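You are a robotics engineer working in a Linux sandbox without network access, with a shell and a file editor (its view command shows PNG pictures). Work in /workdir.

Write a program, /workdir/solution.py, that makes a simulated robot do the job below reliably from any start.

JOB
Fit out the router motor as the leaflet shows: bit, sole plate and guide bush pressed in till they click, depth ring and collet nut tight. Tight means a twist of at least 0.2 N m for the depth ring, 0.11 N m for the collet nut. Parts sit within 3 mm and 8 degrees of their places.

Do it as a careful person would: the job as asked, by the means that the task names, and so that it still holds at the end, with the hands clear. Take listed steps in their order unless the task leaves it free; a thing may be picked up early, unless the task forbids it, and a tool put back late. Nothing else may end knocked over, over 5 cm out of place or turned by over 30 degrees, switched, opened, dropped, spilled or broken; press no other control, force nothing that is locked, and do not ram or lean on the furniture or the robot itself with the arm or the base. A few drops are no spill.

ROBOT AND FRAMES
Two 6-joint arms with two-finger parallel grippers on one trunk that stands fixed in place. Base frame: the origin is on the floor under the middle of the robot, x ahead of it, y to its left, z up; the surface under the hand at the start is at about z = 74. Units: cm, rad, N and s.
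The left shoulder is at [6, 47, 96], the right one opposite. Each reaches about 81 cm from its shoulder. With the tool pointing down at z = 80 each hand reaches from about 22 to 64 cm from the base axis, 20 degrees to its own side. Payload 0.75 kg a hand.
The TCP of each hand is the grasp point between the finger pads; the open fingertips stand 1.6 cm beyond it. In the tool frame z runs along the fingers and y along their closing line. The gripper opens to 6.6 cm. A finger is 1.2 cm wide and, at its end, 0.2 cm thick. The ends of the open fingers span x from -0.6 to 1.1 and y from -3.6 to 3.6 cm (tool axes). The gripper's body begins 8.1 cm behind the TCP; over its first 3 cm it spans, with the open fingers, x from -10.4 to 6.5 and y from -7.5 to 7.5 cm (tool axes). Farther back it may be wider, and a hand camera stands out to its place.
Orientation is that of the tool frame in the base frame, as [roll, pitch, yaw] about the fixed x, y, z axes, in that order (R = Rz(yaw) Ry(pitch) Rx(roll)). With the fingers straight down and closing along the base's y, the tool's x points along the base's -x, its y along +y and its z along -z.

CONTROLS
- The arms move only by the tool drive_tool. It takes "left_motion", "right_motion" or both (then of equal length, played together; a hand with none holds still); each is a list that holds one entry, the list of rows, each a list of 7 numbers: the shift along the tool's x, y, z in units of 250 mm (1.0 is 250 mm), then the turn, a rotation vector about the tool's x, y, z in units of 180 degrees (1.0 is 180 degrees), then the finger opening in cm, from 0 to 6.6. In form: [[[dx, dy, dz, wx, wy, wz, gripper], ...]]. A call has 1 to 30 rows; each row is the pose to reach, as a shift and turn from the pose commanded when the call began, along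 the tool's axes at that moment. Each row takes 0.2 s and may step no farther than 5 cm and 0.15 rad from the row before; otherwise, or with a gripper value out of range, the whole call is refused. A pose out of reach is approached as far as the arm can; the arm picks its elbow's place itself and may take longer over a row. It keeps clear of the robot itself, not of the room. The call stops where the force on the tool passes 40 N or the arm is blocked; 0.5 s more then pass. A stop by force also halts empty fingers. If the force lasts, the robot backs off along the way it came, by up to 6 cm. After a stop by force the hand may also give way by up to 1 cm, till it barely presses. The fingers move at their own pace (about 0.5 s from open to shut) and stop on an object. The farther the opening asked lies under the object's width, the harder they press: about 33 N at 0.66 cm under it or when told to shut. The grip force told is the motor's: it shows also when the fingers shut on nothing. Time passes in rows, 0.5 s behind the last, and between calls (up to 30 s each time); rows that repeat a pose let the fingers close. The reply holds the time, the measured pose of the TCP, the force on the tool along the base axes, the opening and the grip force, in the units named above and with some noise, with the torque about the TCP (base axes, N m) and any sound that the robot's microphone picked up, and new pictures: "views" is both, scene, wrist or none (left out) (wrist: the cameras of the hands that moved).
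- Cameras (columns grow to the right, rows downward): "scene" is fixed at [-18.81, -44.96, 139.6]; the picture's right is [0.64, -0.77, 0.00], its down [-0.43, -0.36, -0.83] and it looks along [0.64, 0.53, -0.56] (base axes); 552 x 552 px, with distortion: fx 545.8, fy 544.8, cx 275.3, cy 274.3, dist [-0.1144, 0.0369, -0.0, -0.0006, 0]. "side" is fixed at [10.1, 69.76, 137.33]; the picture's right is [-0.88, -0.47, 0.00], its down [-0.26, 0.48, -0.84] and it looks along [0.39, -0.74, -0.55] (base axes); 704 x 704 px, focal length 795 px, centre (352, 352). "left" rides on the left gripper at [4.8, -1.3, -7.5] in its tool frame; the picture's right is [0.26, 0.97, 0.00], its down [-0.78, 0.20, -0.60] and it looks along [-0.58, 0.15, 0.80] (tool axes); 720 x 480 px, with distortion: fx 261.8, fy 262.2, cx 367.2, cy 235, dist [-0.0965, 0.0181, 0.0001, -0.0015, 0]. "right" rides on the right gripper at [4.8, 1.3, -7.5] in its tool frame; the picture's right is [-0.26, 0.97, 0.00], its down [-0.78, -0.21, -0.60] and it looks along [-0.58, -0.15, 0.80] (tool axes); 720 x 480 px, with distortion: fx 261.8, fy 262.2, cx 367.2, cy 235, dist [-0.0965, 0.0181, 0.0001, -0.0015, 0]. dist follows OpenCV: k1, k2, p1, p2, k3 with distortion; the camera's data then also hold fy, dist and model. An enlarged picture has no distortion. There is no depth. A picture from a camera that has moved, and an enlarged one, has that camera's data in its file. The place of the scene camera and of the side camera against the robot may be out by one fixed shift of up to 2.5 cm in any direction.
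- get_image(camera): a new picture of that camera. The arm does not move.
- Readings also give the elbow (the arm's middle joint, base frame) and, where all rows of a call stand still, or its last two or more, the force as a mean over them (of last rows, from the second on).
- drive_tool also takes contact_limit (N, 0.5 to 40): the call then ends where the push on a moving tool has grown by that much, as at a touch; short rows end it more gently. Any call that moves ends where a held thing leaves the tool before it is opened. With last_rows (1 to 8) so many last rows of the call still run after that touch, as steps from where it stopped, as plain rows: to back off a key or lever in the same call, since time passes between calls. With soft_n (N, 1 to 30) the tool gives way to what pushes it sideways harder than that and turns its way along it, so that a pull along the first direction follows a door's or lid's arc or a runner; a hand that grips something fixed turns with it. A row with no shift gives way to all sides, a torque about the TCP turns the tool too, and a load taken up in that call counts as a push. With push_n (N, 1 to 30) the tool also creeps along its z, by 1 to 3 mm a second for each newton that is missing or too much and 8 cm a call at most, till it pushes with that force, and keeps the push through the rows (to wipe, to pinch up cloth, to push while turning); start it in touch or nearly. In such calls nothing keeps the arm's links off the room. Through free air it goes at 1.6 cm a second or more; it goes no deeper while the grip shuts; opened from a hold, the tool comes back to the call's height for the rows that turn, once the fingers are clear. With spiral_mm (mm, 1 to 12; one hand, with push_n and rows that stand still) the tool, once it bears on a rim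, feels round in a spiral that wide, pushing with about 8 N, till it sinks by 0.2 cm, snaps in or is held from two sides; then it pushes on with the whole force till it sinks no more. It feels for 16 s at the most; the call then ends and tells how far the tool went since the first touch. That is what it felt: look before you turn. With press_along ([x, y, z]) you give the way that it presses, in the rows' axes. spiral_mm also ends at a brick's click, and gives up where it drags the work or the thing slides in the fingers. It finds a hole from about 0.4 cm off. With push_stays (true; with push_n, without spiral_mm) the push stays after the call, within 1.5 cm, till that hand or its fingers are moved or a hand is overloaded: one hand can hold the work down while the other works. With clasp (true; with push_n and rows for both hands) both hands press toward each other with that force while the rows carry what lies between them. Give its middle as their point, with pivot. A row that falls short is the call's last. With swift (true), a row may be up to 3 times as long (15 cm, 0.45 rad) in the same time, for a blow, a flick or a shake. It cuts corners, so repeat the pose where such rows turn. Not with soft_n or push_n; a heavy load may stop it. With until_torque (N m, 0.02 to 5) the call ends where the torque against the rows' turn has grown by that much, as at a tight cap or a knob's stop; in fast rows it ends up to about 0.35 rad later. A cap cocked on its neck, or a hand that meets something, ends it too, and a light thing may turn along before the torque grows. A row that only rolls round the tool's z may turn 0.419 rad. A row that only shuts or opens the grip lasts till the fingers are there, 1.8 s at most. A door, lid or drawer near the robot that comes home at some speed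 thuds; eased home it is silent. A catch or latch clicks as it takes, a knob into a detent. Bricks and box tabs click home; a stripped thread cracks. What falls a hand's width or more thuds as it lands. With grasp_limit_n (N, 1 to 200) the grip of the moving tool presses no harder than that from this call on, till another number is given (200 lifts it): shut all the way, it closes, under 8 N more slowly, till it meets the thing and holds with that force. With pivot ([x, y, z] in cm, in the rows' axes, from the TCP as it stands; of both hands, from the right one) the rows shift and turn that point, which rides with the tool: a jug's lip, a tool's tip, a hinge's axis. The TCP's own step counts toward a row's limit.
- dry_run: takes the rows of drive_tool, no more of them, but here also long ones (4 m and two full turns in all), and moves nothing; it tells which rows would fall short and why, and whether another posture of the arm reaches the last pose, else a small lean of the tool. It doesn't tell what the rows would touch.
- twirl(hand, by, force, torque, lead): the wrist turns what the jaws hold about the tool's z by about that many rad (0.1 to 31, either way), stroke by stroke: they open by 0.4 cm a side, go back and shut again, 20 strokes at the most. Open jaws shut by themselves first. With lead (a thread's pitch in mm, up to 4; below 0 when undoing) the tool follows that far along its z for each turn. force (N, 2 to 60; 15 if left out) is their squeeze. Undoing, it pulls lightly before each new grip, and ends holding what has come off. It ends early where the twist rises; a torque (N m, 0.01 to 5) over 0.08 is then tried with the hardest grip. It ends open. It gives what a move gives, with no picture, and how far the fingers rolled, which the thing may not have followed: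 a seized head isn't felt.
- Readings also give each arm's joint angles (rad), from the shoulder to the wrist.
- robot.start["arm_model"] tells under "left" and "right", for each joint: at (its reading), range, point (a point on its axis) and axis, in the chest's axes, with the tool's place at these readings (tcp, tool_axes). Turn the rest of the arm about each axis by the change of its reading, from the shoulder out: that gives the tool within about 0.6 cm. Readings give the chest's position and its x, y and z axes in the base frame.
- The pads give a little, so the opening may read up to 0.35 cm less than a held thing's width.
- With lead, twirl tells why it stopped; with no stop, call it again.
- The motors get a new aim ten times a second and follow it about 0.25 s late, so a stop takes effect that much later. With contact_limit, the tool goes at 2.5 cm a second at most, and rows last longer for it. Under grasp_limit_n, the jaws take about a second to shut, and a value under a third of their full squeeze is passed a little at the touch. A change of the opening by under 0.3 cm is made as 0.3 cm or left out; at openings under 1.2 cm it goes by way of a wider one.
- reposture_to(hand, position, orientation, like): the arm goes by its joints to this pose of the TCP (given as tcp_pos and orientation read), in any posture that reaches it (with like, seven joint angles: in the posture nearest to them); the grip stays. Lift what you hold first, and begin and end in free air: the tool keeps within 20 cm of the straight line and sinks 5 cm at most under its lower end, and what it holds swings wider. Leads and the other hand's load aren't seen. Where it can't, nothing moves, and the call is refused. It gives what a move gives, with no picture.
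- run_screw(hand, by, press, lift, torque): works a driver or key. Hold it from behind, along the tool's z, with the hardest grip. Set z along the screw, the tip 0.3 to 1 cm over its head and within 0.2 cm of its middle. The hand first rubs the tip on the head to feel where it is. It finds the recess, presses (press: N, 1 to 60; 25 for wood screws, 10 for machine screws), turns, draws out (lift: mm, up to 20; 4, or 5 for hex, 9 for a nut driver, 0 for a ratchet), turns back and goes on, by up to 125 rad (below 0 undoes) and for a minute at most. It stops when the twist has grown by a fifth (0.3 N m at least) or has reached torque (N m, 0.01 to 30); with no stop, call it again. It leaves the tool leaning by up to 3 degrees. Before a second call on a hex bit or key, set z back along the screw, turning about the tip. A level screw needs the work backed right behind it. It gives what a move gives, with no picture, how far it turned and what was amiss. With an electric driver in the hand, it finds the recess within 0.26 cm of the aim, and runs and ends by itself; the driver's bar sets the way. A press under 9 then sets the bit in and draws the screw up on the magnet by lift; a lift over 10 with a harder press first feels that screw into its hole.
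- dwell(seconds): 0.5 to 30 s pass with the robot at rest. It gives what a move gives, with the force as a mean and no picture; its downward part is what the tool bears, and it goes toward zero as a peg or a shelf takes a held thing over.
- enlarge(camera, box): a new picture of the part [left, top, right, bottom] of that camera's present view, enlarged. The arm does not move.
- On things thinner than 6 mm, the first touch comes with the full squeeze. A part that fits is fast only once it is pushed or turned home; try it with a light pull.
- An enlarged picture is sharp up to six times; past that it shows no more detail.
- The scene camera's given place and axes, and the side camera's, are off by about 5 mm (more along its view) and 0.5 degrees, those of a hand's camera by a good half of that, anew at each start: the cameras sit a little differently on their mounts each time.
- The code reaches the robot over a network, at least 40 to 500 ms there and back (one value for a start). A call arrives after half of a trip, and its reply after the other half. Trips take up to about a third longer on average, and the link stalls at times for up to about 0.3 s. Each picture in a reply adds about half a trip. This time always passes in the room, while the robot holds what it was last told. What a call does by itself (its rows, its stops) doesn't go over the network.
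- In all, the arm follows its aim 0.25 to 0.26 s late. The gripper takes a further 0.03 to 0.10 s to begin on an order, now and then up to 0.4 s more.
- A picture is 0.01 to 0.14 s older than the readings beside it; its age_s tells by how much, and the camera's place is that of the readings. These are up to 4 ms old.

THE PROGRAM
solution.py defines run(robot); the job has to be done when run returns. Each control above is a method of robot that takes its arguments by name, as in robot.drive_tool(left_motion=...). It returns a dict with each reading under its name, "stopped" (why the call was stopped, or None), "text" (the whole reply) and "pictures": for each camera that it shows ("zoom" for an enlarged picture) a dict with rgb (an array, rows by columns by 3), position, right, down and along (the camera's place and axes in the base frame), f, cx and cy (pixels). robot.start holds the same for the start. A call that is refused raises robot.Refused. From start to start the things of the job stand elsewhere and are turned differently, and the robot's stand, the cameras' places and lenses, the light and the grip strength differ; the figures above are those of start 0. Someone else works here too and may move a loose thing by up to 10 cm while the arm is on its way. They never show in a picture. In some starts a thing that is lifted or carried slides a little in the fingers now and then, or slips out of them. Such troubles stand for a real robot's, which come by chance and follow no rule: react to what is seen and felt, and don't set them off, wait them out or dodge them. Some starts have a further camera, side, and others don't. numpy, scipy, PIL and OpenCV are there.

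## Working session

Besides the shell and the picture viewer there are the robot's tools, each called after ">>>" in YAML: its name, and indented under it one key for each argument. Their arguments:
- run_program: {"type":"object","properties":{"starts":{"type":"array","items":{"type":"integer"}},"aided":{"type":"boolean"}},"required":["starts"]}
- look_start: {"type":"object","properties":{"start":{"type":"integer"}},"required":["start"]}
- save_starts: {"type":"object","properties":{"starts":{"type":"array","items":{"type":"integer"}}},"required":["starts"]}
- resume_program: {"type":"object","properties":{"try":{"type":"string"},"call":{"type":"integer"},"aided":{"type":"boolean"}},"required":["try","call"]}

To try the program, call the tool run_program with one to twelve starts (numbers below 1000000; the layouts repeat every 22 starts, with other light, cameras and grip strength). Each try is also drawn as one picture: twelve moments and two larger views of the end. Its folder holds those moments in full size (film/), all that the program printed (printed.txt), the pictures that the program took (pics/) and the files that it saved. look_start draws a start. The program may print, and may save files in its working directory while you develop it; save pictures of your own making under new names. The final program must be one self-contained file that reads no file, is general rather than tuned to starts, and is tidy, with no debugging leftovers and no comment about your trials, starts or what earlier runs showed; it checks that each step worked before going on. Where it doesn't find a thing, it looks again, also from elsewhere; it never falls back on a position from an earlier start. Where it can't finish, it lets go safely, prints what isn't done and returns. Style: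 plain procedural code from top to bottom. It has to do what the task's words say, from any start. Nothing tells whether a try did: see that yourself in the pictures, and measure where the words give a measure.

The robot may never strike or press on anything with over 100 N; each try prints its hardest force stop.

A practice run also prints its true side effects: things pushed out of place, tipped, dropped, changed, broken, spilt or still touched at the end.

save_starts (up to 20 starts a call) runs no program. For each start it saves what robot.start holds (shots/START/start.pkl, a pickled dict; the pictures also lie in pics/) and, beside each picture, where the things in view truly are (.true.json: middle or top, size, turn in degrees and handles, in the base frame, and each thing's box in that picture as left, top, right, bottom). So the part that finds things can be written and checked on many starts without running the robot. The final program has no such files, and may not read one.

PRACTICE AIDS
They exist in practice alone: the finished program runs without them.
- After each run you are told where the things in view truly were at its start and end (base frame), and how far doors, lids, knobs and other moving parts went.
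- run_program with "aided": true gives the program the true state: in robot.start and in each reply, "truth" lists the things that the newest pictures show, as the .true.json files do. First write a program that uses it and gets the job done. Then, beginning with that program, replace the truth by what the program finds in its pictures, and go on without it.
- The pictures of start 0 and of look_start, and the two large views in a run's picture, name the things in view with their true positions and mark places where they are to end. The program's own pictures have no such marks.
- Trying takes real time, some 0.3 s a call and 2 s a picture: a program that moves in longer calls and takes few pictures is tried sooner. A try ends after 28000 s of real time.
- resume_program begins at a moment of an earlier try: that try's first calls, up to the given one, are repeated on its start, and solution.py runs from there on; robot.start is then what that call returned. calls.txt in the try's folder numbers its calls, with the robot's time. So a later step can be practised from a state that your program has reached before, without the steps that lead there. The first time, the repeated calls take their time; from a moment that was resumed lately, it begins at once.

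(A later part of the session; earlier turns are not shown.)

```bash
cd /workdir/dev && wc -l parts/*.py && cat build.py hooks.py && cat parts/a_*.py parts/b_*.py
```

```text
   88 parts/a_geometry.py
  145 parts/b_shapes.py
  296 parts/c_arms.py
  154 parts/d_vision.py
   85 parts/e_calibrate.py
  173 parts/f_survey.py
  124 parts/g_plan.py
  215 parts/h_handle.py
 1280 total
#!/usr/bin/env python
# build.py [experiment.py] [state.pkl]: joins the parts (plus dev hooks and an experiment) into solution.py
import sys,glob,base64,zlib
src=''.join(open(f).read() for f in sorted(glob.glob('/workdir/dev/parts/*.py')))
open('/workdir/dev/sol.py','w').write(src)
if len(sys.argv)>1 and sys.argv[1]!='final':
    st=base64.b64encode(zlib.compress(open(sys.argv[2],'rb').read())).decode() if len(sys.argv)>2 else ''
    src+='\n\nSTATE=%r\n'%st+open('/workdir/dev/hooks.py').read()+'\n'+open(sys.argv[1]).read()
if len(sys.argv)>1: open('/workdir/solution.py','w').write(src)
import pickle,time,base64,zlib,copy,re,traceback
np.set_printoptions(suppress=True,precision=3,linewidth=220)
DEV=Record(calls=0,views=[],log=[],truth={},t0=time.time(),now=0,save=True,extra={})
class Spy:
    def __init__(s,robot): s.robot=robot; s.start=robot.start; s.Refused=robot.Refused
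    def __getattr__(s,k):
        f=getattr(s.robot,k)
        def g(**kw):
            DEV.calls+=1; r=f(**kw); DEV.now=r.get('time',DEV.now); DEV.last=r
            for t in (r.get('truth') or []): DEV.truth[t['name']]=t
            extra=[l for l in r.get('text','').split('\n') if not re.match(r'(time|left_|right_|chest|stops so far|left joints|right joints)',l)]
            if k!='enlarge' and k!='get_image' and (extra or r.get('stopped')): print('   [%d %s t=%.1f]'%(DEV.calls,k,DEV.now),r.get('stopped'),extra)
            return r
        return g
def say(*a): print('[%d t=%.0f r=%.0f]'%(DEV.calls,DEV.now,time.time()-DEV.t0),*a,flush=True)
def pv(T): v=vector_of(T); return np.r_[v[:3].round(2),np.degrees(v[3:]).round(1)]
_take_view=take_view
def take_view(robot,hand,window):
    v=_take_view(robot,hand,window); v.call=DEV.calls; v.index=len(DEV.views); DEV.views.append(v)
    if len(DEV.views)>12: old=DEV.views[-13]; DEV.views[-13]=pack(old)
    return v
def pack(v):
    if isinstance(v,dict): return v
    d={k:x for k,x in vars(v).items() if k not in('image','slopes','cache')}
    d['png']=cv2.imencode('.jpg',np.clip(v.image+.5,0,255).astype(np.uint8),[cv2.IMWRITE_JPEG_QUALITY,97,cv2.IMWRITE_JPEG_SAMPLING_FACTOR,cv2.IMWRITE_JPEG_SAMPLING_FACTOR_444])[1]; return d
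def checkpoint(tag):
    pickle.dump(dict(arms=arms,things=things,fitted=fitted,calls=DEV.calls,clear=None if bench.clear is None else np.minimum(bench.clear*10,255).astype(np.uint8),extra=DEV.extra),open('state_%s.pkl'%tag,'wb')); say('checkpoint',tag)
def restore(robot):
    s=pickle.loads(zlib.decompress(base64.b64decode(STATE))); arms.update(s['arms']); things.update(s['things']); fitted.update(s['fitted']); DEV.calls=s['calls']; bench.clear=None if s['clear'] is None else s['clear']/10; DEV.extra=s['extra']
    for a in arms.values():
        if not hasattr(a,'sag'): a.sag,a.drag=SAG,DRAG
    if 'left_tcp_pos' in robot.start: note(robot.start)
def dump():
    pickle.dump(dict(views=[pack(v) for v in DEV.views],log=DEV.log,arms=arms,things=things,fitted=fitted),open('dump.pkl','wb'))
_run=globals().get('run')
def run(robot):
    robot=Spy(robot)
    try:
        if STATE: restore(robot)
        experiment(robot)
    except Exception: traceback.print_exc(file=__import__('sys').stdout)
    finally: dump(); say('end')
_send=send
def send(robot,hand,commands,**o):
    a=arms[hand]; q0=a.q-a.offset; t0=DEV.now
    r=_send(robot,hand,commands,**o)
    DEV.log.append(dict(kind='send',hand=hand,q0=q0,cmd=joints_for(hand,np.array(commands)),q=a.q-a.offset,force=a.force,torque=a.torque,t0=t0,t=DEV.now,call=DEV.calls,tag=DEV.extra.get('tag'),opening=a.opening))
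    return r
def resync(robot,calls):
    DEV.calls=calls; note(robot.dwell(seconds=0.5))
    for h in HANDS: take_command(robot,h)
def twist_about(hand):
    a=arms[hand]; return a.torque[2]+np.cross(spot(tool_at(hand))-spot(fitted['motor']),a.force)[2]/100
def true(robot,name,cam='scene'):
    robot.get_image(camera=cam); t=DEV.truth.get(name); return (t['centre'],t['yaw']) if t else None
def choose(name):
    best=None
    for h in HANDS:
        a,pa=at_bench(h,name,things[name]); b,pb=at_motor(h,name); k=np.argmin(a+b)
        if best is None or (a+b)[k]<best[0]: best=((a+b)[k],h,PARTS[name].grips[k],pa[k],pb[k])
    say(name,best[:2],'tilt',np.degrees(np.pi-lean_of(best[2])),np.degrees(yaw_of(best[3])),np.degrees(yaw_of(best[4])))
    return best[1:]
"""Fits out the trim router as its leaflet shows.

The arms are first calibrated on the motor's jig. Each part is then found with the hand cameras,
picked up with a leaning hand, lined up over its place while both cameras watch, and pressed or
screwed home. Lengths are in cm, angles in rad, poses are 4 x 4 matrices in the base frame.
"""
from itertools import product
from types import SimpleNamespace as Record

import cv2
import numpy as np
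from numpy.linalg import inv, norm
from scipy.optimize import least_squares
from scipy.spatial import ConvexHull
from scipy.spatial.transform import Rotation

DEG = np.pi / 180
X, Y, Z = range(3)
HANDS = ("left", "right")
OTHER = {"left": "right", "right": "left"}
SIDE = {"left": 1, "right": -1}
OPEN = 6.6

arms = {}      # hand -> its joints, calibration, grip and load
things = {}    # name -> pose of each thing that stands free, as last seen
fitted = {}    # name -> pose of each part on the motor, the motor included
clicks = []    # the times at which a snap was heard


# ---------------------------------------------------------------- geometry

def frame(position=(0, 0, 0), axes=np.eye(3)):
    position = np.asarray(position, float)
    pose = np.zeros(np.broadcast_shapes(position.shape[:-1], np.shape(axes)[:-2]) + (4, 4))
    pose[..., :3, :3], pose[..., :3, 3], pose[..., 3, 3] = axes, position, 1
    return pose


def shift(x=0, y=0, z=0):
    return frame(np.stack(np.broadcast_arrays(x, y, z), -1))


def turn(axis, angle):
    i, j = (axis + 1) % 3, (axis + 2) % 3
    pose = np.zeros(np.shape(angle) + (4, 4))
    pose[..., axis, axis] = pose[..., 3, 3] = 1
    pose[..., i, i] = pose[..., j, j] = np.cos(angle)
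    pose[..., j, i], pose[..., i, j] = np.sin(angle), -np.sin(angle)
    return pose


def motion(vector):
    """The pose for a shift and a rotation vector."""
    return frame(vector[..., :3], Rotation.from_rotvec(vector[..., 3:]).as_matrix())


def vector_of(pose):
    return np.concatenate([pose[..., :3, 3], Rotation.from_matrix(pose[..., :3, :3]).as_rotvec()], -1)


def apply(pose, points):
    return np.asarray(points) @ pose[..., :3, :3].swapaxes(-1, -2) + (pose[:3, 3] if pose.ndim == 2 else pose[..., None, :3, 3])


def spot(pose):
    return pose[..., :3, 3]


def yaw_of(pose):
    return np.arctan2(pose[1, 0], pose[0, 0])


def lean_of(pose):
    return np.arccos(np.clip(pose[2, 2], -1, 1))


def wrap(angle):
    return (angle + np.pi) % (2 * np.pi) - np.pi


def between(a, b, count):
    """Poses on the straight way from a to b, b included."""
    return a @ motion(np.linspace(0, 1, count + 1)[1:, None] * vector_of(inv(a) @ b))


def grid(*axes):
    """All combinations of the given values, as one array for each axis."""
    return np.array(list(product(*axes)), float).T


# ---------------------------------------------------------------- shapes
# A shape has edges, which are sought in pictures, and solids, which hide things and are steered round.
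# Its origin is the middle of its foot, and z is up as it stands on the motor.

def line(a, b):
    return ("line", np.array(a, float), np.array(b, float))


def rim(radius, z, x=0, y=0):
    return ("rim", np.array([x, y, z], float), radius)


def flank(radius, z0, z1, x=0, y=0):
    return ("flank", np.array([x, y, z0], float), radius, z1 - z0)


def cuboid(x, y, z0, z1):
    corners = [(-x, -y), (x, -y), (x, y), (-x, y)]
    edges = [line((*a, z), (*b, z)) for z in (z0, z1) for a, b in zip(corners, corners[1:] + corners[:1])]
    return edges + [line((*a, z0), (*a, z1)) for a in corners]


def hull(corners, bore=0):
    corners = np.array(corners, float)
    planes = np.unique(ConvexHull(corners).equations.round(6), axis=0)
    return Record(corners=corners, planes=planes, bore=bore, radius=0, centre=np.zeros(2))


def box(x0, x1, y0, y1, z0, z1, bore=0):
    return hull(list(product((x0, x1), (y0, y1), (z0, z1))), bore)


def drum(radius, z0, z1, bore=0, x=0, y=0):
    corners = [(x + radius * np.cos(a), y + radius * np.sin(a), z) for a in np.arange(16) * np.pi / 8 for z in (z0, z1)]
    planes = np.array([[0, 0, -1, z0], [0, 0, 1, -z1]], float)
    return Record(corners=np.array(corners), planes=planes, bore=bore, radius=radius, centre=np.array([x, y]))


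def shape(edges, solids):
    corners = np.vstack([solid.corners for solid in solids])
    middle = (corners.min(0) + corners.max(0)) / 2
    return Record(edges=edges, solids=solids, corners=corners, middle=middle, size=norm(corners - middle, axis=1).max())


def motor_shape():
    edges = cuboid(6, 8, 0, 1.8) + cuboid(4.6, 5.6, 1.8, 3.6)
    edges += [rim(0.375, 1.8, x, y) for x in (-4.8, 4.8) for y in (-6.9, 6.9)]
    edges += [rim(3.5, 3.6), flank(3.5, 3.6, 4.8), flank(3.19, 4.9, 8.0), flank(2.445, 10.2, 13.85), rim(2.445, 13.85),
              rim(2.255, 14.04), flank(0.868, 14.04, 16.55), rim(0.868, 14.04), rim(0.728, 16.65)]
    edges += [line((-2.42, y, 10.2), (-2.42, y, 13.85)) for y in (-0.35, 0.35)]
    return shape(edges, [box(-6, 6, -8, 8, 0, 1.8), box(-4.6, 4.6, -5.6, 5.6, 0, 3.6), drum(3.5, 3.6, 4.9),
                         drum(3.19, 4.8, 8.3), drum(2.445, 8.2, 13.85), drum(2.255, 8.2, 14.04), drum(0.868, 14, 16.65)])


def base_shape():
    half, inner, rib, wing = 2.895, 2.51, 2.02, 4.49
    sleeve, floor, under, top = 3.6, 4.13, 8.63, 9.07
    edges = [rim(2.9, 0), flank(2.9, 0, sleeve), rim(inner, floor)]
    edges += [line((x, -y, z), (x, y, z)) for x in (-half, half) for y, z in ((half, sleeve), (inner, floor))]
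    solids = [drum(2.9, 0, sleeve, inner), box(-half, half, -half, half, sleeve, floor, inner)]
    for s in (1, -1):
        edges += [line((x, s * y, top), (x, s * wing, top)) for x, y in ((-half, rib), (half, inner))]
        edges += [line((-half, s * y, z), (half, s * y, z)) for y, z in ((wing, under), (wing, top), (half, sleeve))]
        edges += [line((-1.92, s * inner, z), (half, s * inner, z)) for z in (floor, top)]
        edges += [line((half, s * inner, floor), (half, s * inner, top))]
        for x in (-half, half):
            edges += [line((x, s * half, under), (x, s * wing, under)), line((x, s * wing, under), (x, s * wing, top)),
                      line((x, s * half, sleeve), (x, s * half, under))]
        edges += [line((x, s * rib, floor), (x, s * rib, top)) for x in (-half, -2.7, -2.25, -1.92)]
        edges += [line((x, s * rib, top), (x, s * inner, top)) for x in (-2.7, -2.25, -1.92)]
        edges += [rim(0.295, top, 0, s * 3.7), flank(0.295, top, 9.5, 0, s * 3.7), rim(0.18, 9.6, 0, s * 3.7)]
        solids += [box(-half, half, s * inner, s * half, sleeve, top), box(-half, half, s * inner, s * wing, under, top),
                   box(-half, -2.7, s * rib, s * half, floor, top), box(-2.25, -1.92, s * rib, s * half, floor, top),
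                   drum(0.295, top, 9.5, 0, 0, s * 3.7)]
    return shape(edges, solids)


def finger_shape(opening):
    edges, solids = [], []
    for s in (1, -1):
        def at(x, y, z):
            return x, s * (opening / 2 + y), z
        edges += [line(at(-0.5, 0, 1.6), at(0.7, 0, 1.6)), line(at(0.7, 0, 1.6), at(0.7, 0.2, 1.6)),
                  line(at(-0.5, 0, 1.6), at(-1.1, 0.17, -0.4)), line(at(0.7, 0.2, 1.6), at(1.3, 0.9, -0.4))]
        sections = ((1.6, -0.5, 0.7, 0, 0.2), (-3, -1.9, 2.2, 0.39, 1.9), (-5, -2.5, 3.3, 0.55, 2.6), (-7.5, -2, 2.3, 0.6, 2.7))
        solids.append(hull([at(x, y, z) for z, x0, x1, y0, y1 in sections for x in (x0, x1) for y in (y0, y1)]))
    return shape(edges, solids)


SHAPES = {
    "motor": motor_shape(),
    "base": base_shape(),
    "ring": shape([rim(r, z) for r in (2.9, 2.55) for z in (0, 1.4)] + [flank(2.98, 0, 1.4)], [drum(2.9, 0, 1.4, 2.55)]),
    "collet": shape([rim(0.6, 0), rim(0.6, 2.57), flank(0.6, 0, 2.57)], [drum(0.6, 0, 2.57)]),
    "nut": shape([rim(1.3, 0), flank(1.3, 0, 2), rim(1.32, 2), rim(1.125, 2.2), rim(0.56, 2.2)], [drum(1.31, 0, 2), drum(1.125, 0, 2.2)]),
    "bit": shape([rim(0.4, 0), flank(0.4, 0, 3.6), rim(0.5, 3.6), flank(0.5, 3.6, 6.4), rim(0.5, 6.4)], [drum(0.4, 0, 3.7), drum(0.5, 3.6, 6.4)]),
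    "shield": shape(cuboid(0.15, 2.3, 0, 4.8), [box(-0.15, 0.15, -2.3, 2.3, 0, 4.8)]),
    "sole": shape(cuboid(2.89, 4.49, 0, 0.77) + [rim(1.5, 0.77), rim(1.19, 0.27), rim(1.19, 0), rim(0.375, 0.77, 0, 3.7), rim(0.375, 0.77, 0, -3.7)],
                  [box(-2.89, 2.89, -4.49, 4.49, 0, 0.27, 1.19), box(-2.89, 2.89, -4.49, 4.49, 0.17, 0.77, 1.5)]),
    "bush": shape([rim(1.45, 0), rim(1.45, 0.39), flank(1.45, 0, 0.39), rim(0.85, 0.39), flank(0.85, 0.39, 1.31), rim(0.85, 1.31), rim(0.63, 1.31)],
                  [drum(1.45, 0, 0.39, 0.63), drum(0.85, 0, 1.31, 0.63)]),
    "block": shape(cuboid(3.5, 7.5, 0, 1.8) + [rim(0.64, 1.8, 0, 5)], [box(-3.5, 3.5, -7.5, 7.5, 0, 1.8)]),
    "rest": shape([], [box(-3.5, 3.5, -3.5, 3.5, 0, 1.35)]),
    "leaflet": shape([], [hull([(x, y, z) for y in (-21, 21) for x, z in ((-9.65, 0), (9.65, 0), (9.65, 26.5), (8, 26.5))])]),
    "wall": shape([], [box(0, 10, -90, 90, 0, 80)]),
}


def distances(shape, points):
    """How far the points, given in the shape's frame, are from it at the least (below zero inside it)."""
    nearest = np.full(len(points), np.inf)
    for solid in shape.solids:
        away = (points @ solid.planes[:, :3].T + solid.planes[:, 3]).max(1)
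        if solid.radius:
            away = np.maximum(away, norm(points[:, :2] - solid.centre, axis=1) - solid.radius)
        if solid.bore:
            away = np.maximum(away, solid.bore - norm(points[:, :2], axis=1))
        nearest = np.minimum(nearest, away)
    return nearest


def through_circle(start, way, radius):
    a, b = (way[:, :2] ** 2).sum(1) + 1e-12, (start * way[:, :2]).sum(1)
    root = np.sqrt(np.maximum(b * b - a * ((start ** 2).sum(1) - radius ** 2), 0))
    return (-b - root) / a, (-b + root) / a


def hidden(shape, points, eye, slack):
    """Which points the shape, shrunk by the slack, hides from the eye; all in the shape's frame."""
    way, covered = eye - points, np.zeros(len(points), bool)
    for solid in shape.solids:
        rate = way @ solid.planes[:, :3].T + 1e-12
        meets = -(points @ solid.planes[:, :3].T + solid.planes[:, 3] + slack) / rate
        enter, leave = np.where(rate < 0, meets, 0).max(1, initial=0), np.where(rate > 0, meets, 1).min(1, initial=1)
        if solid.radius:
            a, b = through_circle(points[:, :2] - solid.centre, way, solid.radius - slack)
            enter, leave = np.maximum(enter, a), np.minimum(leave, b)
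        hit = leave > enter + 1e-7
        if solid.bore:
            a, b = through_circle(points[:, :2], way, solid.bore + slack)
            hit &= (enter < a) | (leave > b)
        covered |= hit
    return covered
```

```bash
cd /workdir/dev && cat parts/c_*.py parts/d_*.py
```

```text
# ---------------------------------------------------------------- arms
# Joint angles q are the true ones: the readings plus the offsets found by calibration.

LINKS = ((Z, (0, 0, 0)), (Y, (5.955, 0, 30)), (Y, (0, 0, 20)), (Z, (0, 0, 10)), (Y, (0, 0, 10)), (Z, (0, 0, 9.98)))
LOWEST, HIGHEST = np.array([[-2.6, -1.5, 0.42, -2.85, 0.14, -2.85], [2.6, 1.16, 2.85, 2.85, 2.12, 2.85]])
READ_SIGNS = {"left": np.array([-1, 1, 1, -1, 1, -1]), "right": np.ones(6)}
STIFFNESS = np.array([150, 200, 200, 27, 100, 8]) * 100.0   # N cm / rad
SAG = np.array([0, 0.019, 0.006, 0, 0.001, 0])                 # how far a joint at rest settles from its command
DRAG = np.array([0.003, 0.017, 0.008, 0.005, 0.006, 0.005])    # how far it trails besides while it moves
NOTICED = np.array([0.002, 0.002, 0.002, 0.01, 0.004, 0.01])   # the least move that is worth a lead
SLOW = np.array([0, 1, 1, 0, 0, 0])                            # the joints that take long to settle by themselves


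def shoulder(hand):
    return np.array([6, 47 * SIDE[hand], 96.0])


def link_poses(hand, q):
    poses = [frame(shoulder(hand))]
    for joint, (axis, link) in enumerate(LINKS):
        poses.append(poses[-1] @ turn(axis, q[..., joint]) @ frame(link))
    return poses


def tool_at(hand, q=None):
    return link_poses(hand, arms[hand].q if q is None else q)[-1]


def joints_for(hand, pose):
    """The joint angles, elbow up and wrist bent down, that put the tool at the pose or nearest to it."""
    wrist = spot(pose) - 19.98 * pose[..., :3, Z] - shoulder(hand)
    upper, crank = np.hypot(5.955, 30), np.arctan2(5.955, 30)
    bend = np.arccos(np.clip(((wrist ** 2).sum(-1) - upper ** 2 - 900) / (60 * upper), -1, 1))
    q1 = np.arctan2(wrist[..., 1], wrist[..., 0])
    q2 = np.arctan2(norm(wrist[..., :2], axis=-1), wrist[..., 2]) - np.arctan2(30 * np.sin(bend), upper + 30 * np.cos(bend)) - crank
    q3 = bend + crank
    rest = turn(Y, -q2 - q3) @ turn(Z, -q1) @ pose
    return np.stack([q1, q2, q3, np.arctan2(rest[..., 1, 2], rest[..., 0, 2]), np.arccos(np.clip(rest[..., 2, 2], -1, 1)),
                     np.arctan2(rest[..., 2, 1], -rest[..., 2, 0])], -1)


def reachable(q):
    return ((q > LOWEST) & (q < HIGHEST)).all(-1)


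def strain(q):
    """Grows as the arm comes near full stretch, a straight wrist or a joint's end."""
    near = np.maximum(LOWEST + (0.4, 0.4, 0.6, 1.0, 0.3, 0.8) - q, q - HIGHEST + (0.4, 0.3, 0.4, 1.0, 0.3, 0.8))
    return (np.maximum(near, 0) ** 2 * (5, 5, 8, 2, 15, 2)).sum(-1)


def leaning(yaw, tilt):
    """The tool's axes when it leans from straight down towards the yaw, its camera underneath."""
    return turn(Z, yaw) @ turn(Y, np.pi - tilt)


def bearing(hand, point):
    return np.arctan2(*(point - shoulder(hand))[1::-1])


def read_pose(reply, hand):
    return frame(reply[hand + "_tcp_pos"], Rotation.from_euler("xyz", reply[hand + "_orientation"]).as_matrix())


def note(reply):
    """Keeps the readings of a reply."""
    for hand, arm in arms.items():
        arm.q = joints_for(hand, read_pose(reply, hand)) + arm.offset
        arm.opening, arm.force = reply[hand + "_opening"], np.array(reply[hand + "_force"])
        arm.torque = np.array(reply[hand + "_torque"])
    if "snap" in reply["text"] or "click" in reply["text"]:
        clicks.append(reply["time"])
    return reply


def take_command(robot, hand):
    """Commands the arm to stay where it is, so that its commanded pose is known."""
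    arm = arms[hand]
    q = arm.q - arm.offset - arm.sag
    arm.command = tool_at(hand, q)
    angles = Rotation.from_matrix(arm.command[:3, :3]).as_euler("xyz")
    try:
        note(robot.reposture_to(hand=hand, position=spot(arm.command).tolist(), orientation=angles.tolist(),
                                like=np.insert(q * READ_SIGNS[hand], 2, 0).tolist()))
    except robot.Refused:
        arm.command = tool_at(hand, arm.q - arm.offset)


def send(robot, hand, commands):
    """Plays commanded poses. Returns whether every row ran."""
    arm, poses = arms[hand], [arms[hand].command]
    for command in commands:
        step = vector_of(inv(poses[-1]) @ command)
        poses += list(between(poses[-1], command, int(max(norm(step[:3]) / 4.5, norm(step[3:]) / 0.14)) + 1))
    for first in range(1, len(poses), 30):
        batch = np.array(poses[first:first + 30])
        rows = vector_of(inv(arm.command) @ batch) / (25, 25, 25, np.pi, np.pi, np.pi)
        rows = np.c_[rows, np.full(len(rows), arm.grip)].tolist()
        reply = note(robot.drive_tool(**{hand + "_motion": [rows]}, views="none"))
        arm.command = batch[-1]
        if reply["stopped"] or "out of reach" in reply["text"]:
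            take_command(robot, hand)
            return False
    return True


def yielding(hand, q, force):
    """How far the joints' commands must lead for the tool to push with this force."""
    poses = link_poses(hand, q)
    axes = np.array([pose[:3, axis] for pose, (axis, _) in zip(poses, LINKS)])
    levers = spot(poses[-1]) - spot(np.array(poses[:-1]))
    return np.cross(axes, levers) @ force / STIFFNESS


def follow(robot, hand, path, pace=1.0, free=True, rest=True):
    """Moves through joint angles, each command leading its joint by the lag that friction causes.

    With rest the lead is dropped at the end, else the joints creep on. In free air the lag is learnt
    anew from where they arrive.
    """
    arm = arms[hand]
    path = np.vstack([arm.q, path])
    steps = vector_of(inv(tool_at(hand, path[:-1])) @ tool_at(hand, path[1:]))
    lengths = np.max([norm(steps[:, :3], axis=1) / 3.5, norm(steps[:, 3:], axis=1) / 0.13, abs(np.diff(path, axis=0)).max(1) / 0.25], 0)
    marks = np.r_[0, np.cumsum(lengths + 1e-9)]
    count = int(marks[-1] / pace) + 2
    speeds = np.minimum(np.minimum(np.arange(count), np.arange(count)[::-1]) + 1, 3)
    times = np.cumsum(speeds) / speeds.sum() * marks[-1]
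    aims = np.stack([np.interp(times, marks, angles) for angles in path.T], 1)
    ways = np.clip(np.diff(np.vstack([path[0], aims]), axis=0) / np.diff(np.r_[0, times])[:, None] * marks[-1] / NOTICED, -1, 1)
    last = ways[-1] * SLOW
    aims, ways = np.vstack([aims, path[[-1] * 3]]), np.vstack([ways, ways[-1], last, 0 * last if rest else last])
    done = send(robot, hand, tool_at(hand, aims - arm.offset - arm.sag + ways * arm.drag))
    if done and free:
        miss = np.clip(arm.q - path[-1], -0.01, 0.01) * (abs(last) == 1)
        arm.sag, arm.drag = arm.sag + 0.25 * miss, arm.drag - 0.25 * miss * last
    return done


def go_straight(robot, hand, goal, **how):
    return follow(robot, hand, joints_for(hand, between(tool_at(hand), goal, 12)), **how)


def rest(robot, hand):
    arm = arms[hand]
    return send(robot, hand, [tool_at(hand, arm.q - arm.offset - arm.sag)])


def approach(robot, hand, goal, way=(0, 0, -1), step=0.13):
    """Closes in on the goal along a way in short steps, steering out all drift. Returns how far short it stays."""
    arm, way = arms[hand], np.array(way, float)
    left = (spot(goal) - spot(tool_at(hand))) @ way
    moving = go_straight(robot, hand, frame(-way * max(left - 0.35, 0)) @ goal, pace=0.3, free=False, rest=False)
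    start, lead, trail = arm.command, np.zeros(3), 0
    DEV.extra['trace'] = []  #DEV
    for _ in range(60):
        miss = spot(goal) - spot(tool_at(hand))
        trail, left = max(0, trail + miss @ way - left), miss @ way
        DEV.extra['trace'].append(miss)  #DEV
        if not moving or left < 0.06 or trail > (0.3 if -arm.force @ way > 9 else 0.9):
            break
        aside = np.clip(miss - left * way, -0.25, 0.25)
        ahead = min(step if norm(aside) < 0.1 else step / 2, max(0.6 * left, 0.08))
        lead, trail = lead + 0.4 * aside + ahead * way, 0.9 * trail + ahead
        moving = send(robot, hand, [frame(lead + 0.7 * aside) @ start])
    rest(robot, hand)
    return left


def bear_down(robot, hand, most):
    """Pushes straight down, harder and harder, till something snaps. Returns whether it did."""
    arm, start, heard = arms[hand], tool_at(hand), len(clicks)
    push = np.zeros(3)
    for force in np.r_[np.arange(4, most, 2.5), most, most]:
        push += 0.5 * ((0, 0, force) - arm.force)
        sunk = start[2, 3] - tool_at(hand)[2, 3]
        q = joints_for(hand, shift(z=-sunk) @ start)
        if len(clicks) > heard or sunk > 0.9 or not send(robot, hand, [tool_at(hand, q - arm.offset - arm.sag - yielding(hand, q, push))] * 2):
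            break
    say('pressed', force, arm.force, 'sunk %.2f' % sunk)  #DEV
    rest(robot, hand)
    return len(clicks) > heard


def set_grip(robot, hand, opening):
    arm = arms[hand]
    arm.grip = opening
    send(robot, hand, [arm.command] * 3)
    return arm.opening


# ---------------------------------------------------------------- keeping clear

def hand_spheres(hand, opening):
    """The hand as spheres (x, y, z, radius) in the tool frame."""
    spheres = [(x, s * (opening / 2 + y), 1.6 - back, 0)
               for back in (0, 0.4, 0.8, 1.3, 2, 2.8, 3.7, 4.7, 5.7, 6.7, 8) for s in (1, -1)
               for x in (-0.5 - 0.3 * min(back, 6.7), 0.1, 0.7 + 0.33 * back * (back < 7)) for y in (0.086 * back, min(0.2 + 0.36 * back, 2.7))]
    spheres += [(x, y, -8.9, 1.4) for x in (-0.9, 0.9) for y in np.linspace(-6.5, 6.5, 8)]
    spheres += [(5.3, -1.3 * SIDE[hand], -8.3, 1.4), (2.8, 0, -9.5, 1.5), (-8.6, 0, -11.2, 3.2), (-4, 0, -11.5, 2.6),
                (-0.5, 0, -11.5, 3), (0, 0, -15.5, 3.8), (0, 0, -20, 4.5)]
    return np.array(spheres)


def arm_spheres(hand, q, opening):
    """Centres for each row of joint angles, and radii, of spheres that cover the arm."""
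    poses, spheres = link_poses(hand, q), hand_spheres(hand, opening)
    forearm = [spot(poses[2]) + k * (spot(poses[4]) - spot(poses[2])) for k in np.linspace(0, 0.85, 7)]
    return np.concatenate([apply(poses[-1], spheres[:, :3]), np.stack(forearm, -2)], -2), np.r_[spheres[:, 3], [4.2] * 7]


def bench_height():
    return fitted["motor"][2, 3] if fitted else 74.0


def room_for(points, radii, skip=()):
    """For each row of spheres, the least distance to the things that aren't skipped."""
    gaps = np.full(points.shape[:-1], 9.0)
    for name, pose in {**things, **fitted}.items():
        near = norm(points - apply(pose, SHAPES[name].middle), axis=-1) < SHAPES[name].size + radii + 5
        if name not in skip and near.any():
            away = distances(SHAPES[name], apply(inv(pose), points[near])) - np.broadcast_to(radii, near.shape)[near]
            gaps[near] = np.minimum(gaps[near], away)
    return gaps.min(-1)


def room_between(points, radii, hand, q):
    """For each row of spheres, the least distance to an arm at the joint angles q."""
    centres, sizes = arm_spheres(hand, q, OPEN)
    keep = (sizes > 0) | (np.arange(len(sizes)) % 7 == 0)
    few = (radii > 0) | (np.arange(len(radii)) % 7 == 0)
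    return (norm(points[:, few, None] - centres[keep], axis=-1) - radii[few, None] - sizes[keep]).min((1, 2))


def room(hand, q, opening=None, skip=(), load=None, alone=False):
    """For each row of joint angles, the clearance of the arm and of its load (name, pose in the tool)."""
    points, radii = arm_spheres(hand, q, arms[hand].opening if opening is None else opening)
    gaps = room_for(points, radii, skip)
    lows = points[..., 2] - radii - bench_height()
    gaps = np.minimum(gaps, np.where(radii > 0, lows, 6 * lows).min(-1))
    if load:
        carried = apply(tool_at(hand, q) @ load[1], SHAPES[load[0]].corners)
        gaps = np.min([gaps, room_for(carried, 0.3, skip), carried[..., 2].min(-1) - bench_height()], 0)
    if not alone:
        gaps = np.minimum(gaps, room_between(points, radii, OTHER[hand], arms[OTHER[hand]].q) - 1.5)
    return gaps


def lifted(hand, q):
    """Joint angles for the same tool pose, raised and drawn towards the shoulder by various amounts."""
    pose = tool_at(hand, q)
    up, back = grid((0, 5, 11, 18, 26), (0, 6, 14))
    angle = bearing(hand, spot(pose))
    options = joints_for(hand, shift(-back * np.cos(angle), -back * np.sin(angle), up) @ pose)
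    return np.vstack([q, options[1:][reachable(options[1:])]])


def travel(robot, hand, goal):
    """Goes to joint angles by the shortest way that gives all things a wide berth."""
    arm = arms[hand]
    ends = room(hand, np.array([arm.q, goal]), load=arm.load)
    least, best = min(1.0, ends.min() - 0.15), None

    def leg(a, b):
        path = np.linspace(a, b, int(abs(b - a).max() / 0.04) + 3)
        gaps, places = room(hand, path, load=arm.load), spot(tool_at(hand, path))
        steps = norm(np.diff(places, axis=0), axis=1) + 4 * abs(b - a).max() / len(path)
        return (steps * (1 + np.maximum(5 - gaps[1:], 0) ** 2 / 3)).sum() if gaps.min() > least else np.inf

    outs = [(leg(arm.q, q), q) for q in lifted(hand, arm.q)]
    ins = [(leg(q, goal), q) for q in lifted(hand, goal)]
    for (first, a), (last, b) in sorted(product(outs, ins), key=lambda pair: pair[0][0] + pair[1][0]):
        bound = first + last + norm(spot(tool_at(hand, a)) - spot(tool_at(hand, b))) + 4 * abs(b - a).max()
        if bound < (0.9 * best[0] if best else np.inf):
            cost = first + last + leg(a, b)
            if cost < (best[0] if best else np.inf):
                best = cost, [arm.q, a, b, goal]
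    if not best:
        say('NO WAY', hand, ends)  #DEV
        return False
    path = np.vstack([np.linspace(a, b, 12)[1:] for a, b in zip(best[1], best[1][1:])])
    return follow(robot, hand, path)


def park(robot, hand):
    """Takes the hand up and aside, out of the other's way."""
    goal = joints_for(hand, shift(30, 34 * SIDE[hand], 106) @ leaning(-0.4 * SIDE[hand], 0.3))
    return abs(goal - arms[hand].q).max() < 0.1 or travel(robot, hand, goal)


def make_way(robot, hand, goal):
    """Parks the other hand if it is near the way that this one will take."""
    other, way = OTHER[hand], np.linspace(arms[hand].q, goal, 8)
    return room_between(*arm_spheres(hand, way, OPEN), other, arms[other].q).min() > 9 or park(robot, other)


# ---------------------------------------------------------------- seeing
# A shape is fitted by moving its edges onto the changes of colour in the pictures.

def camera_pose(picture):
    u, _, vt = np.linalg.svd(np.array([picture["right"], picture["down"], picture["along"]], float).T)
    return frame(picture["position"], u @ vt)


def place_view(view):
    """Sets the pose of a hand camera's view by the arm's calibration."""
    arm = arms[view.hand]
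    view.tool = tool_at(view.hand, view.readings + arm.offset)
    view.pose = view.tool @ arm.mount @ motion(arm.mount_error)
    return view


def take_view(robot, hand, window):
    picture = robot.enlarge(camera=hand, box=[int(round(edge)) for edge in window])["pictures"]["zoom"]
    readings = joints_for(hand, camera_pose(picture) @ inv(arms[hand].mount))
    image = cv2.GaussianBlur(picture["rgb"].astype(np.float32), (0, 0), 0.8)
    return place_view(Record(hand=hand, readings=readings, opening=arms[hand].opening, image=image, slopes=None,
                             focal=picture["f"], centre=np.array([picture["cx"], picture["cy"]])))


def look_at(robot, hand, point, radius):
    """An enlarged view of what lies within the radius of a point."""
    arm = arms[hand]
    x, y, depth = apply(inv(tool_at(hand) @ arm.mount @ motion(arm.mount_error)), point)
    middle = cv2.projectPoints(np.array([[x, y, depth]]), np.zeros(3), np.zeros(3), *arm.lens)[0].ravel()
    half = np.clip(arm.lens[0][0, 0] * radius / depth, 40, 240) * np.array([1.5, 1])
    middle = np.clip(middle, half, (720, 480) - half)
    return take_view(robot, hand, [*(middle - half), *(middle + half)])


def pixels(view, points):
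    seen = apply(inv(view.pose), points)
    return view.focal * seen[..., :2] / np.maximum(seen[..., 2:], 1e-3) + view.centre


def on_level(view, pixel, height):
    """Where the ray through a pixel meets a level plane."""
    way = view.pose[:3, :3] @ np.r_[(pixel - view.centre) / view.focal, 1]
    return spot(view.pose) + way * (height - view.pose[2, 3]) / way[2]


def outline(shape, eye, spacing):
    """Points on a shape's edges, and the edges' directions there."""
    points, ways = [], []
    for kind, start, *sizes in shape.edges:
        if kind == "rim":
            count = max(8, int(2 * np.pi * sizes[0] / spacing))
            circle = turn(Z, (np.arange(count) + 0.5) * 2 * np.pi / count)
            points.append(start + sizes[0] * circle[:, :3, X])
            ways.append(circle[:, :3, Y])
            continue
        segments = [(start, sizes[0] - start)]
        if kind == "flank":
            x, y = eye[:2] - start[:2]
            angles = np.arctan2(y, x) + np.arccos(min(1, sizes[0] / np.hypot(x, y))) * np.array([-1, 1])
            segments = [(start + sizes[0] * way, np.array([0, 0, sizes[1]])) for way in turn(Z, angles)[:, :3, X]]
        for foot, way in segments:
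            steps = np.linspace(0, 1, max(1, int(norm(way) / spacing)) + 2)[1:-1]
            points.append(foot + steps[:, None] * way)
            ways.append(np.tile(way / norm(way), (len(steps), 1)))
    return np.vstack(points), np.vstack(ways)


def edges_in_view(view, shape, pose, screens, spacing=5):
    """The edge points that show: in the shape's frame, as pixels, and their normals in the picture."""
    eye = apply(inv(pose), spot(view.pose))
    scale = view.focal / norm(eye - shape.middle)
    points, ways = outline(shape, eye, spacing / scale)
    places = apply(pose, points)
    seen = pixels(view, places)
    along = (pixels(view, apply(pose, points + 0.01 * ways)) - seen) / 0.01
    length = norm(along, axis=1)
    keep = ((seen > 3) & (seen < np.array(view.image.shape[1::-1]) - 4)).all(1) & (length > 0.2 * scale)
    keep[keep] = ~hidden(shape, points[keep], eye, 0.03)
    for screen, at in screens:
        keep[keep] = ~hidden(screen, apply(inv(at), places[keep]), apply(inv(at), spot(view.pose)), -0.03)
    return points[keep], seen[keep], along[keep, ::-1] * (-1, 1) / length[keep, None]


def changes_across(view, seen, normals, reach):
    """Offsets along each normal at which the colour changes fastest, and their weights."""
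    offsets = np.arange(-reach - 2, reach + 3)
    colours = 0
    for aside in (-1.5, 0, 1.5):
        at = seen[:, None] + offsets[:, None] * normals[:, None] + aside * normals[:, None, ::-1] * (1, -1)
        colours = colours + cv2.remap(view.image, at.astype(np.float32), None, cv2.INTER_LINEAR, borderMode=cv2.BORDER_REPLICATE) / 3
    slope = norm(colours[:, 2:] - colours[:, :-2], axis=2) / 2
    a, b, c = slope[:, :-2], slope[:, 1:-1], slope[:, 2:]
    peak = (b >= a) & (b > c)
    return offsets[2:-2] + peak * 0.5 * (a - c) / np.minimum(a - 2 * b + c, -1e-6), peak * b * b / (b * b + 36)


def fit(views, shape, pose, doubt, reach=16, screens=()):
    """Fits a shape near a pose. Doubt is how far off each of its six coordinates may be.

    Returns the pose, the share of edge points that were found, and the covariance about the shape's middle.
    """
    pivot, prior = frame(shape.middle), np.diag(1 / np.square(doubt))
    change, blur = np.zeros(6), reach / 2

    def moved(by):
        return pose @ pivot @ motion(by) @ inv(pivot)

    while True:
        rows = []
        for view in views:
            points, seen, normals = edges_in_view(view, shape, moved(change), screens)
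            if len(points) > 2:
                rates = ((pixels(view, apply(moved(change + 1e-4 * np.eye(6)), points)) - seen) * normals).sum(2).T / 1e-4
                rows.append((rates, *changes_across(view, seen, normals, int(2 * blur) + 2)))
        if not rows:
            return pose, 0.0, inv(prior)
        rates, offsets, weights = (np.vstack(column) for column in zip(*rows))
        step = np.zeros(6)
        for _ in range(5):
            pull = weights * np.exp(-0.5 * ((offsets - (rates @ step)[:, None]) / blur) ** 2)
            found = pull.sum(1) / (pull.sum(1) + 0.15)
            weighted = rates.T * found / (8 * blur ** 2)
            step = np.linalg.solve(weighted @ rates + prior, weighted @ ((pull * offsets).sum(1) / (pull.sum(1) + 1e-9)) - prior @ change)
        change += step
        if blur <= 1:
            return moved(change), float(found.mean()), inv(weighted @ rates + prior)
        blur = max(1, 0.7 * blur)


def slide(view, shape, pose, reach, screens=()):
    """Slides a shape across the view, by up to reach cm, to where its edges match best. Returns pose and score."""
    _, seen, normals = edges_in_view(view, shape, pose, screens, 7)
    if len(seen) < 3:
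        return pose, 0.0
    if view.slopes is None:
        small = cv2.pyrDown(view.image)
        across, down = cv2.Sobel(small, -1, 1, 0) / 8, cv2.Sobel(small, -1, 0, 1) / 8
        slopes = np.array([norm(across * np.cos(a) + down * np.sin(a), axis=2) for a in np.arange(8) * np.pi / 8], np.float32)
        slopes = np.maximum(slopes - 1.2 * np.roll(slopes, 4, 0), 0)
        view.slopes = np.array([cv2.GaussianBlur(slope / (slope + 8), (0, 0), 1.2) for slope in slopes])
    step = 2 * apply(inv(view.pose) @ pose, shape.middle)[2] / view.focal
    span = int(np.clip(reach / step, 1, 90))
    padded = np.pad(view.slopes, ((0, 0), (span, span), (span, span)))
    ways = np.round(np.arctan2(normals[:, 1], normals[:, 0]) * 8 / np.pi).astype(int) % 8
    scores = sum(padded[way, row:row + 2 * span + 1, column:column + 2 * span + 1]
                 for way, (column, row) in zip(ways, np.round(seen / 2).astype(int)))
    row, column = np.unravel_index(scores.argmax(), scores.shape)
    return frame(view.pose[:3, :2] @ (column - span, row - span) * step) @ pose, float(scores.max() / len(seen))


def fingers_in(view):
    return finger_shape(view.opening), view.tool
```

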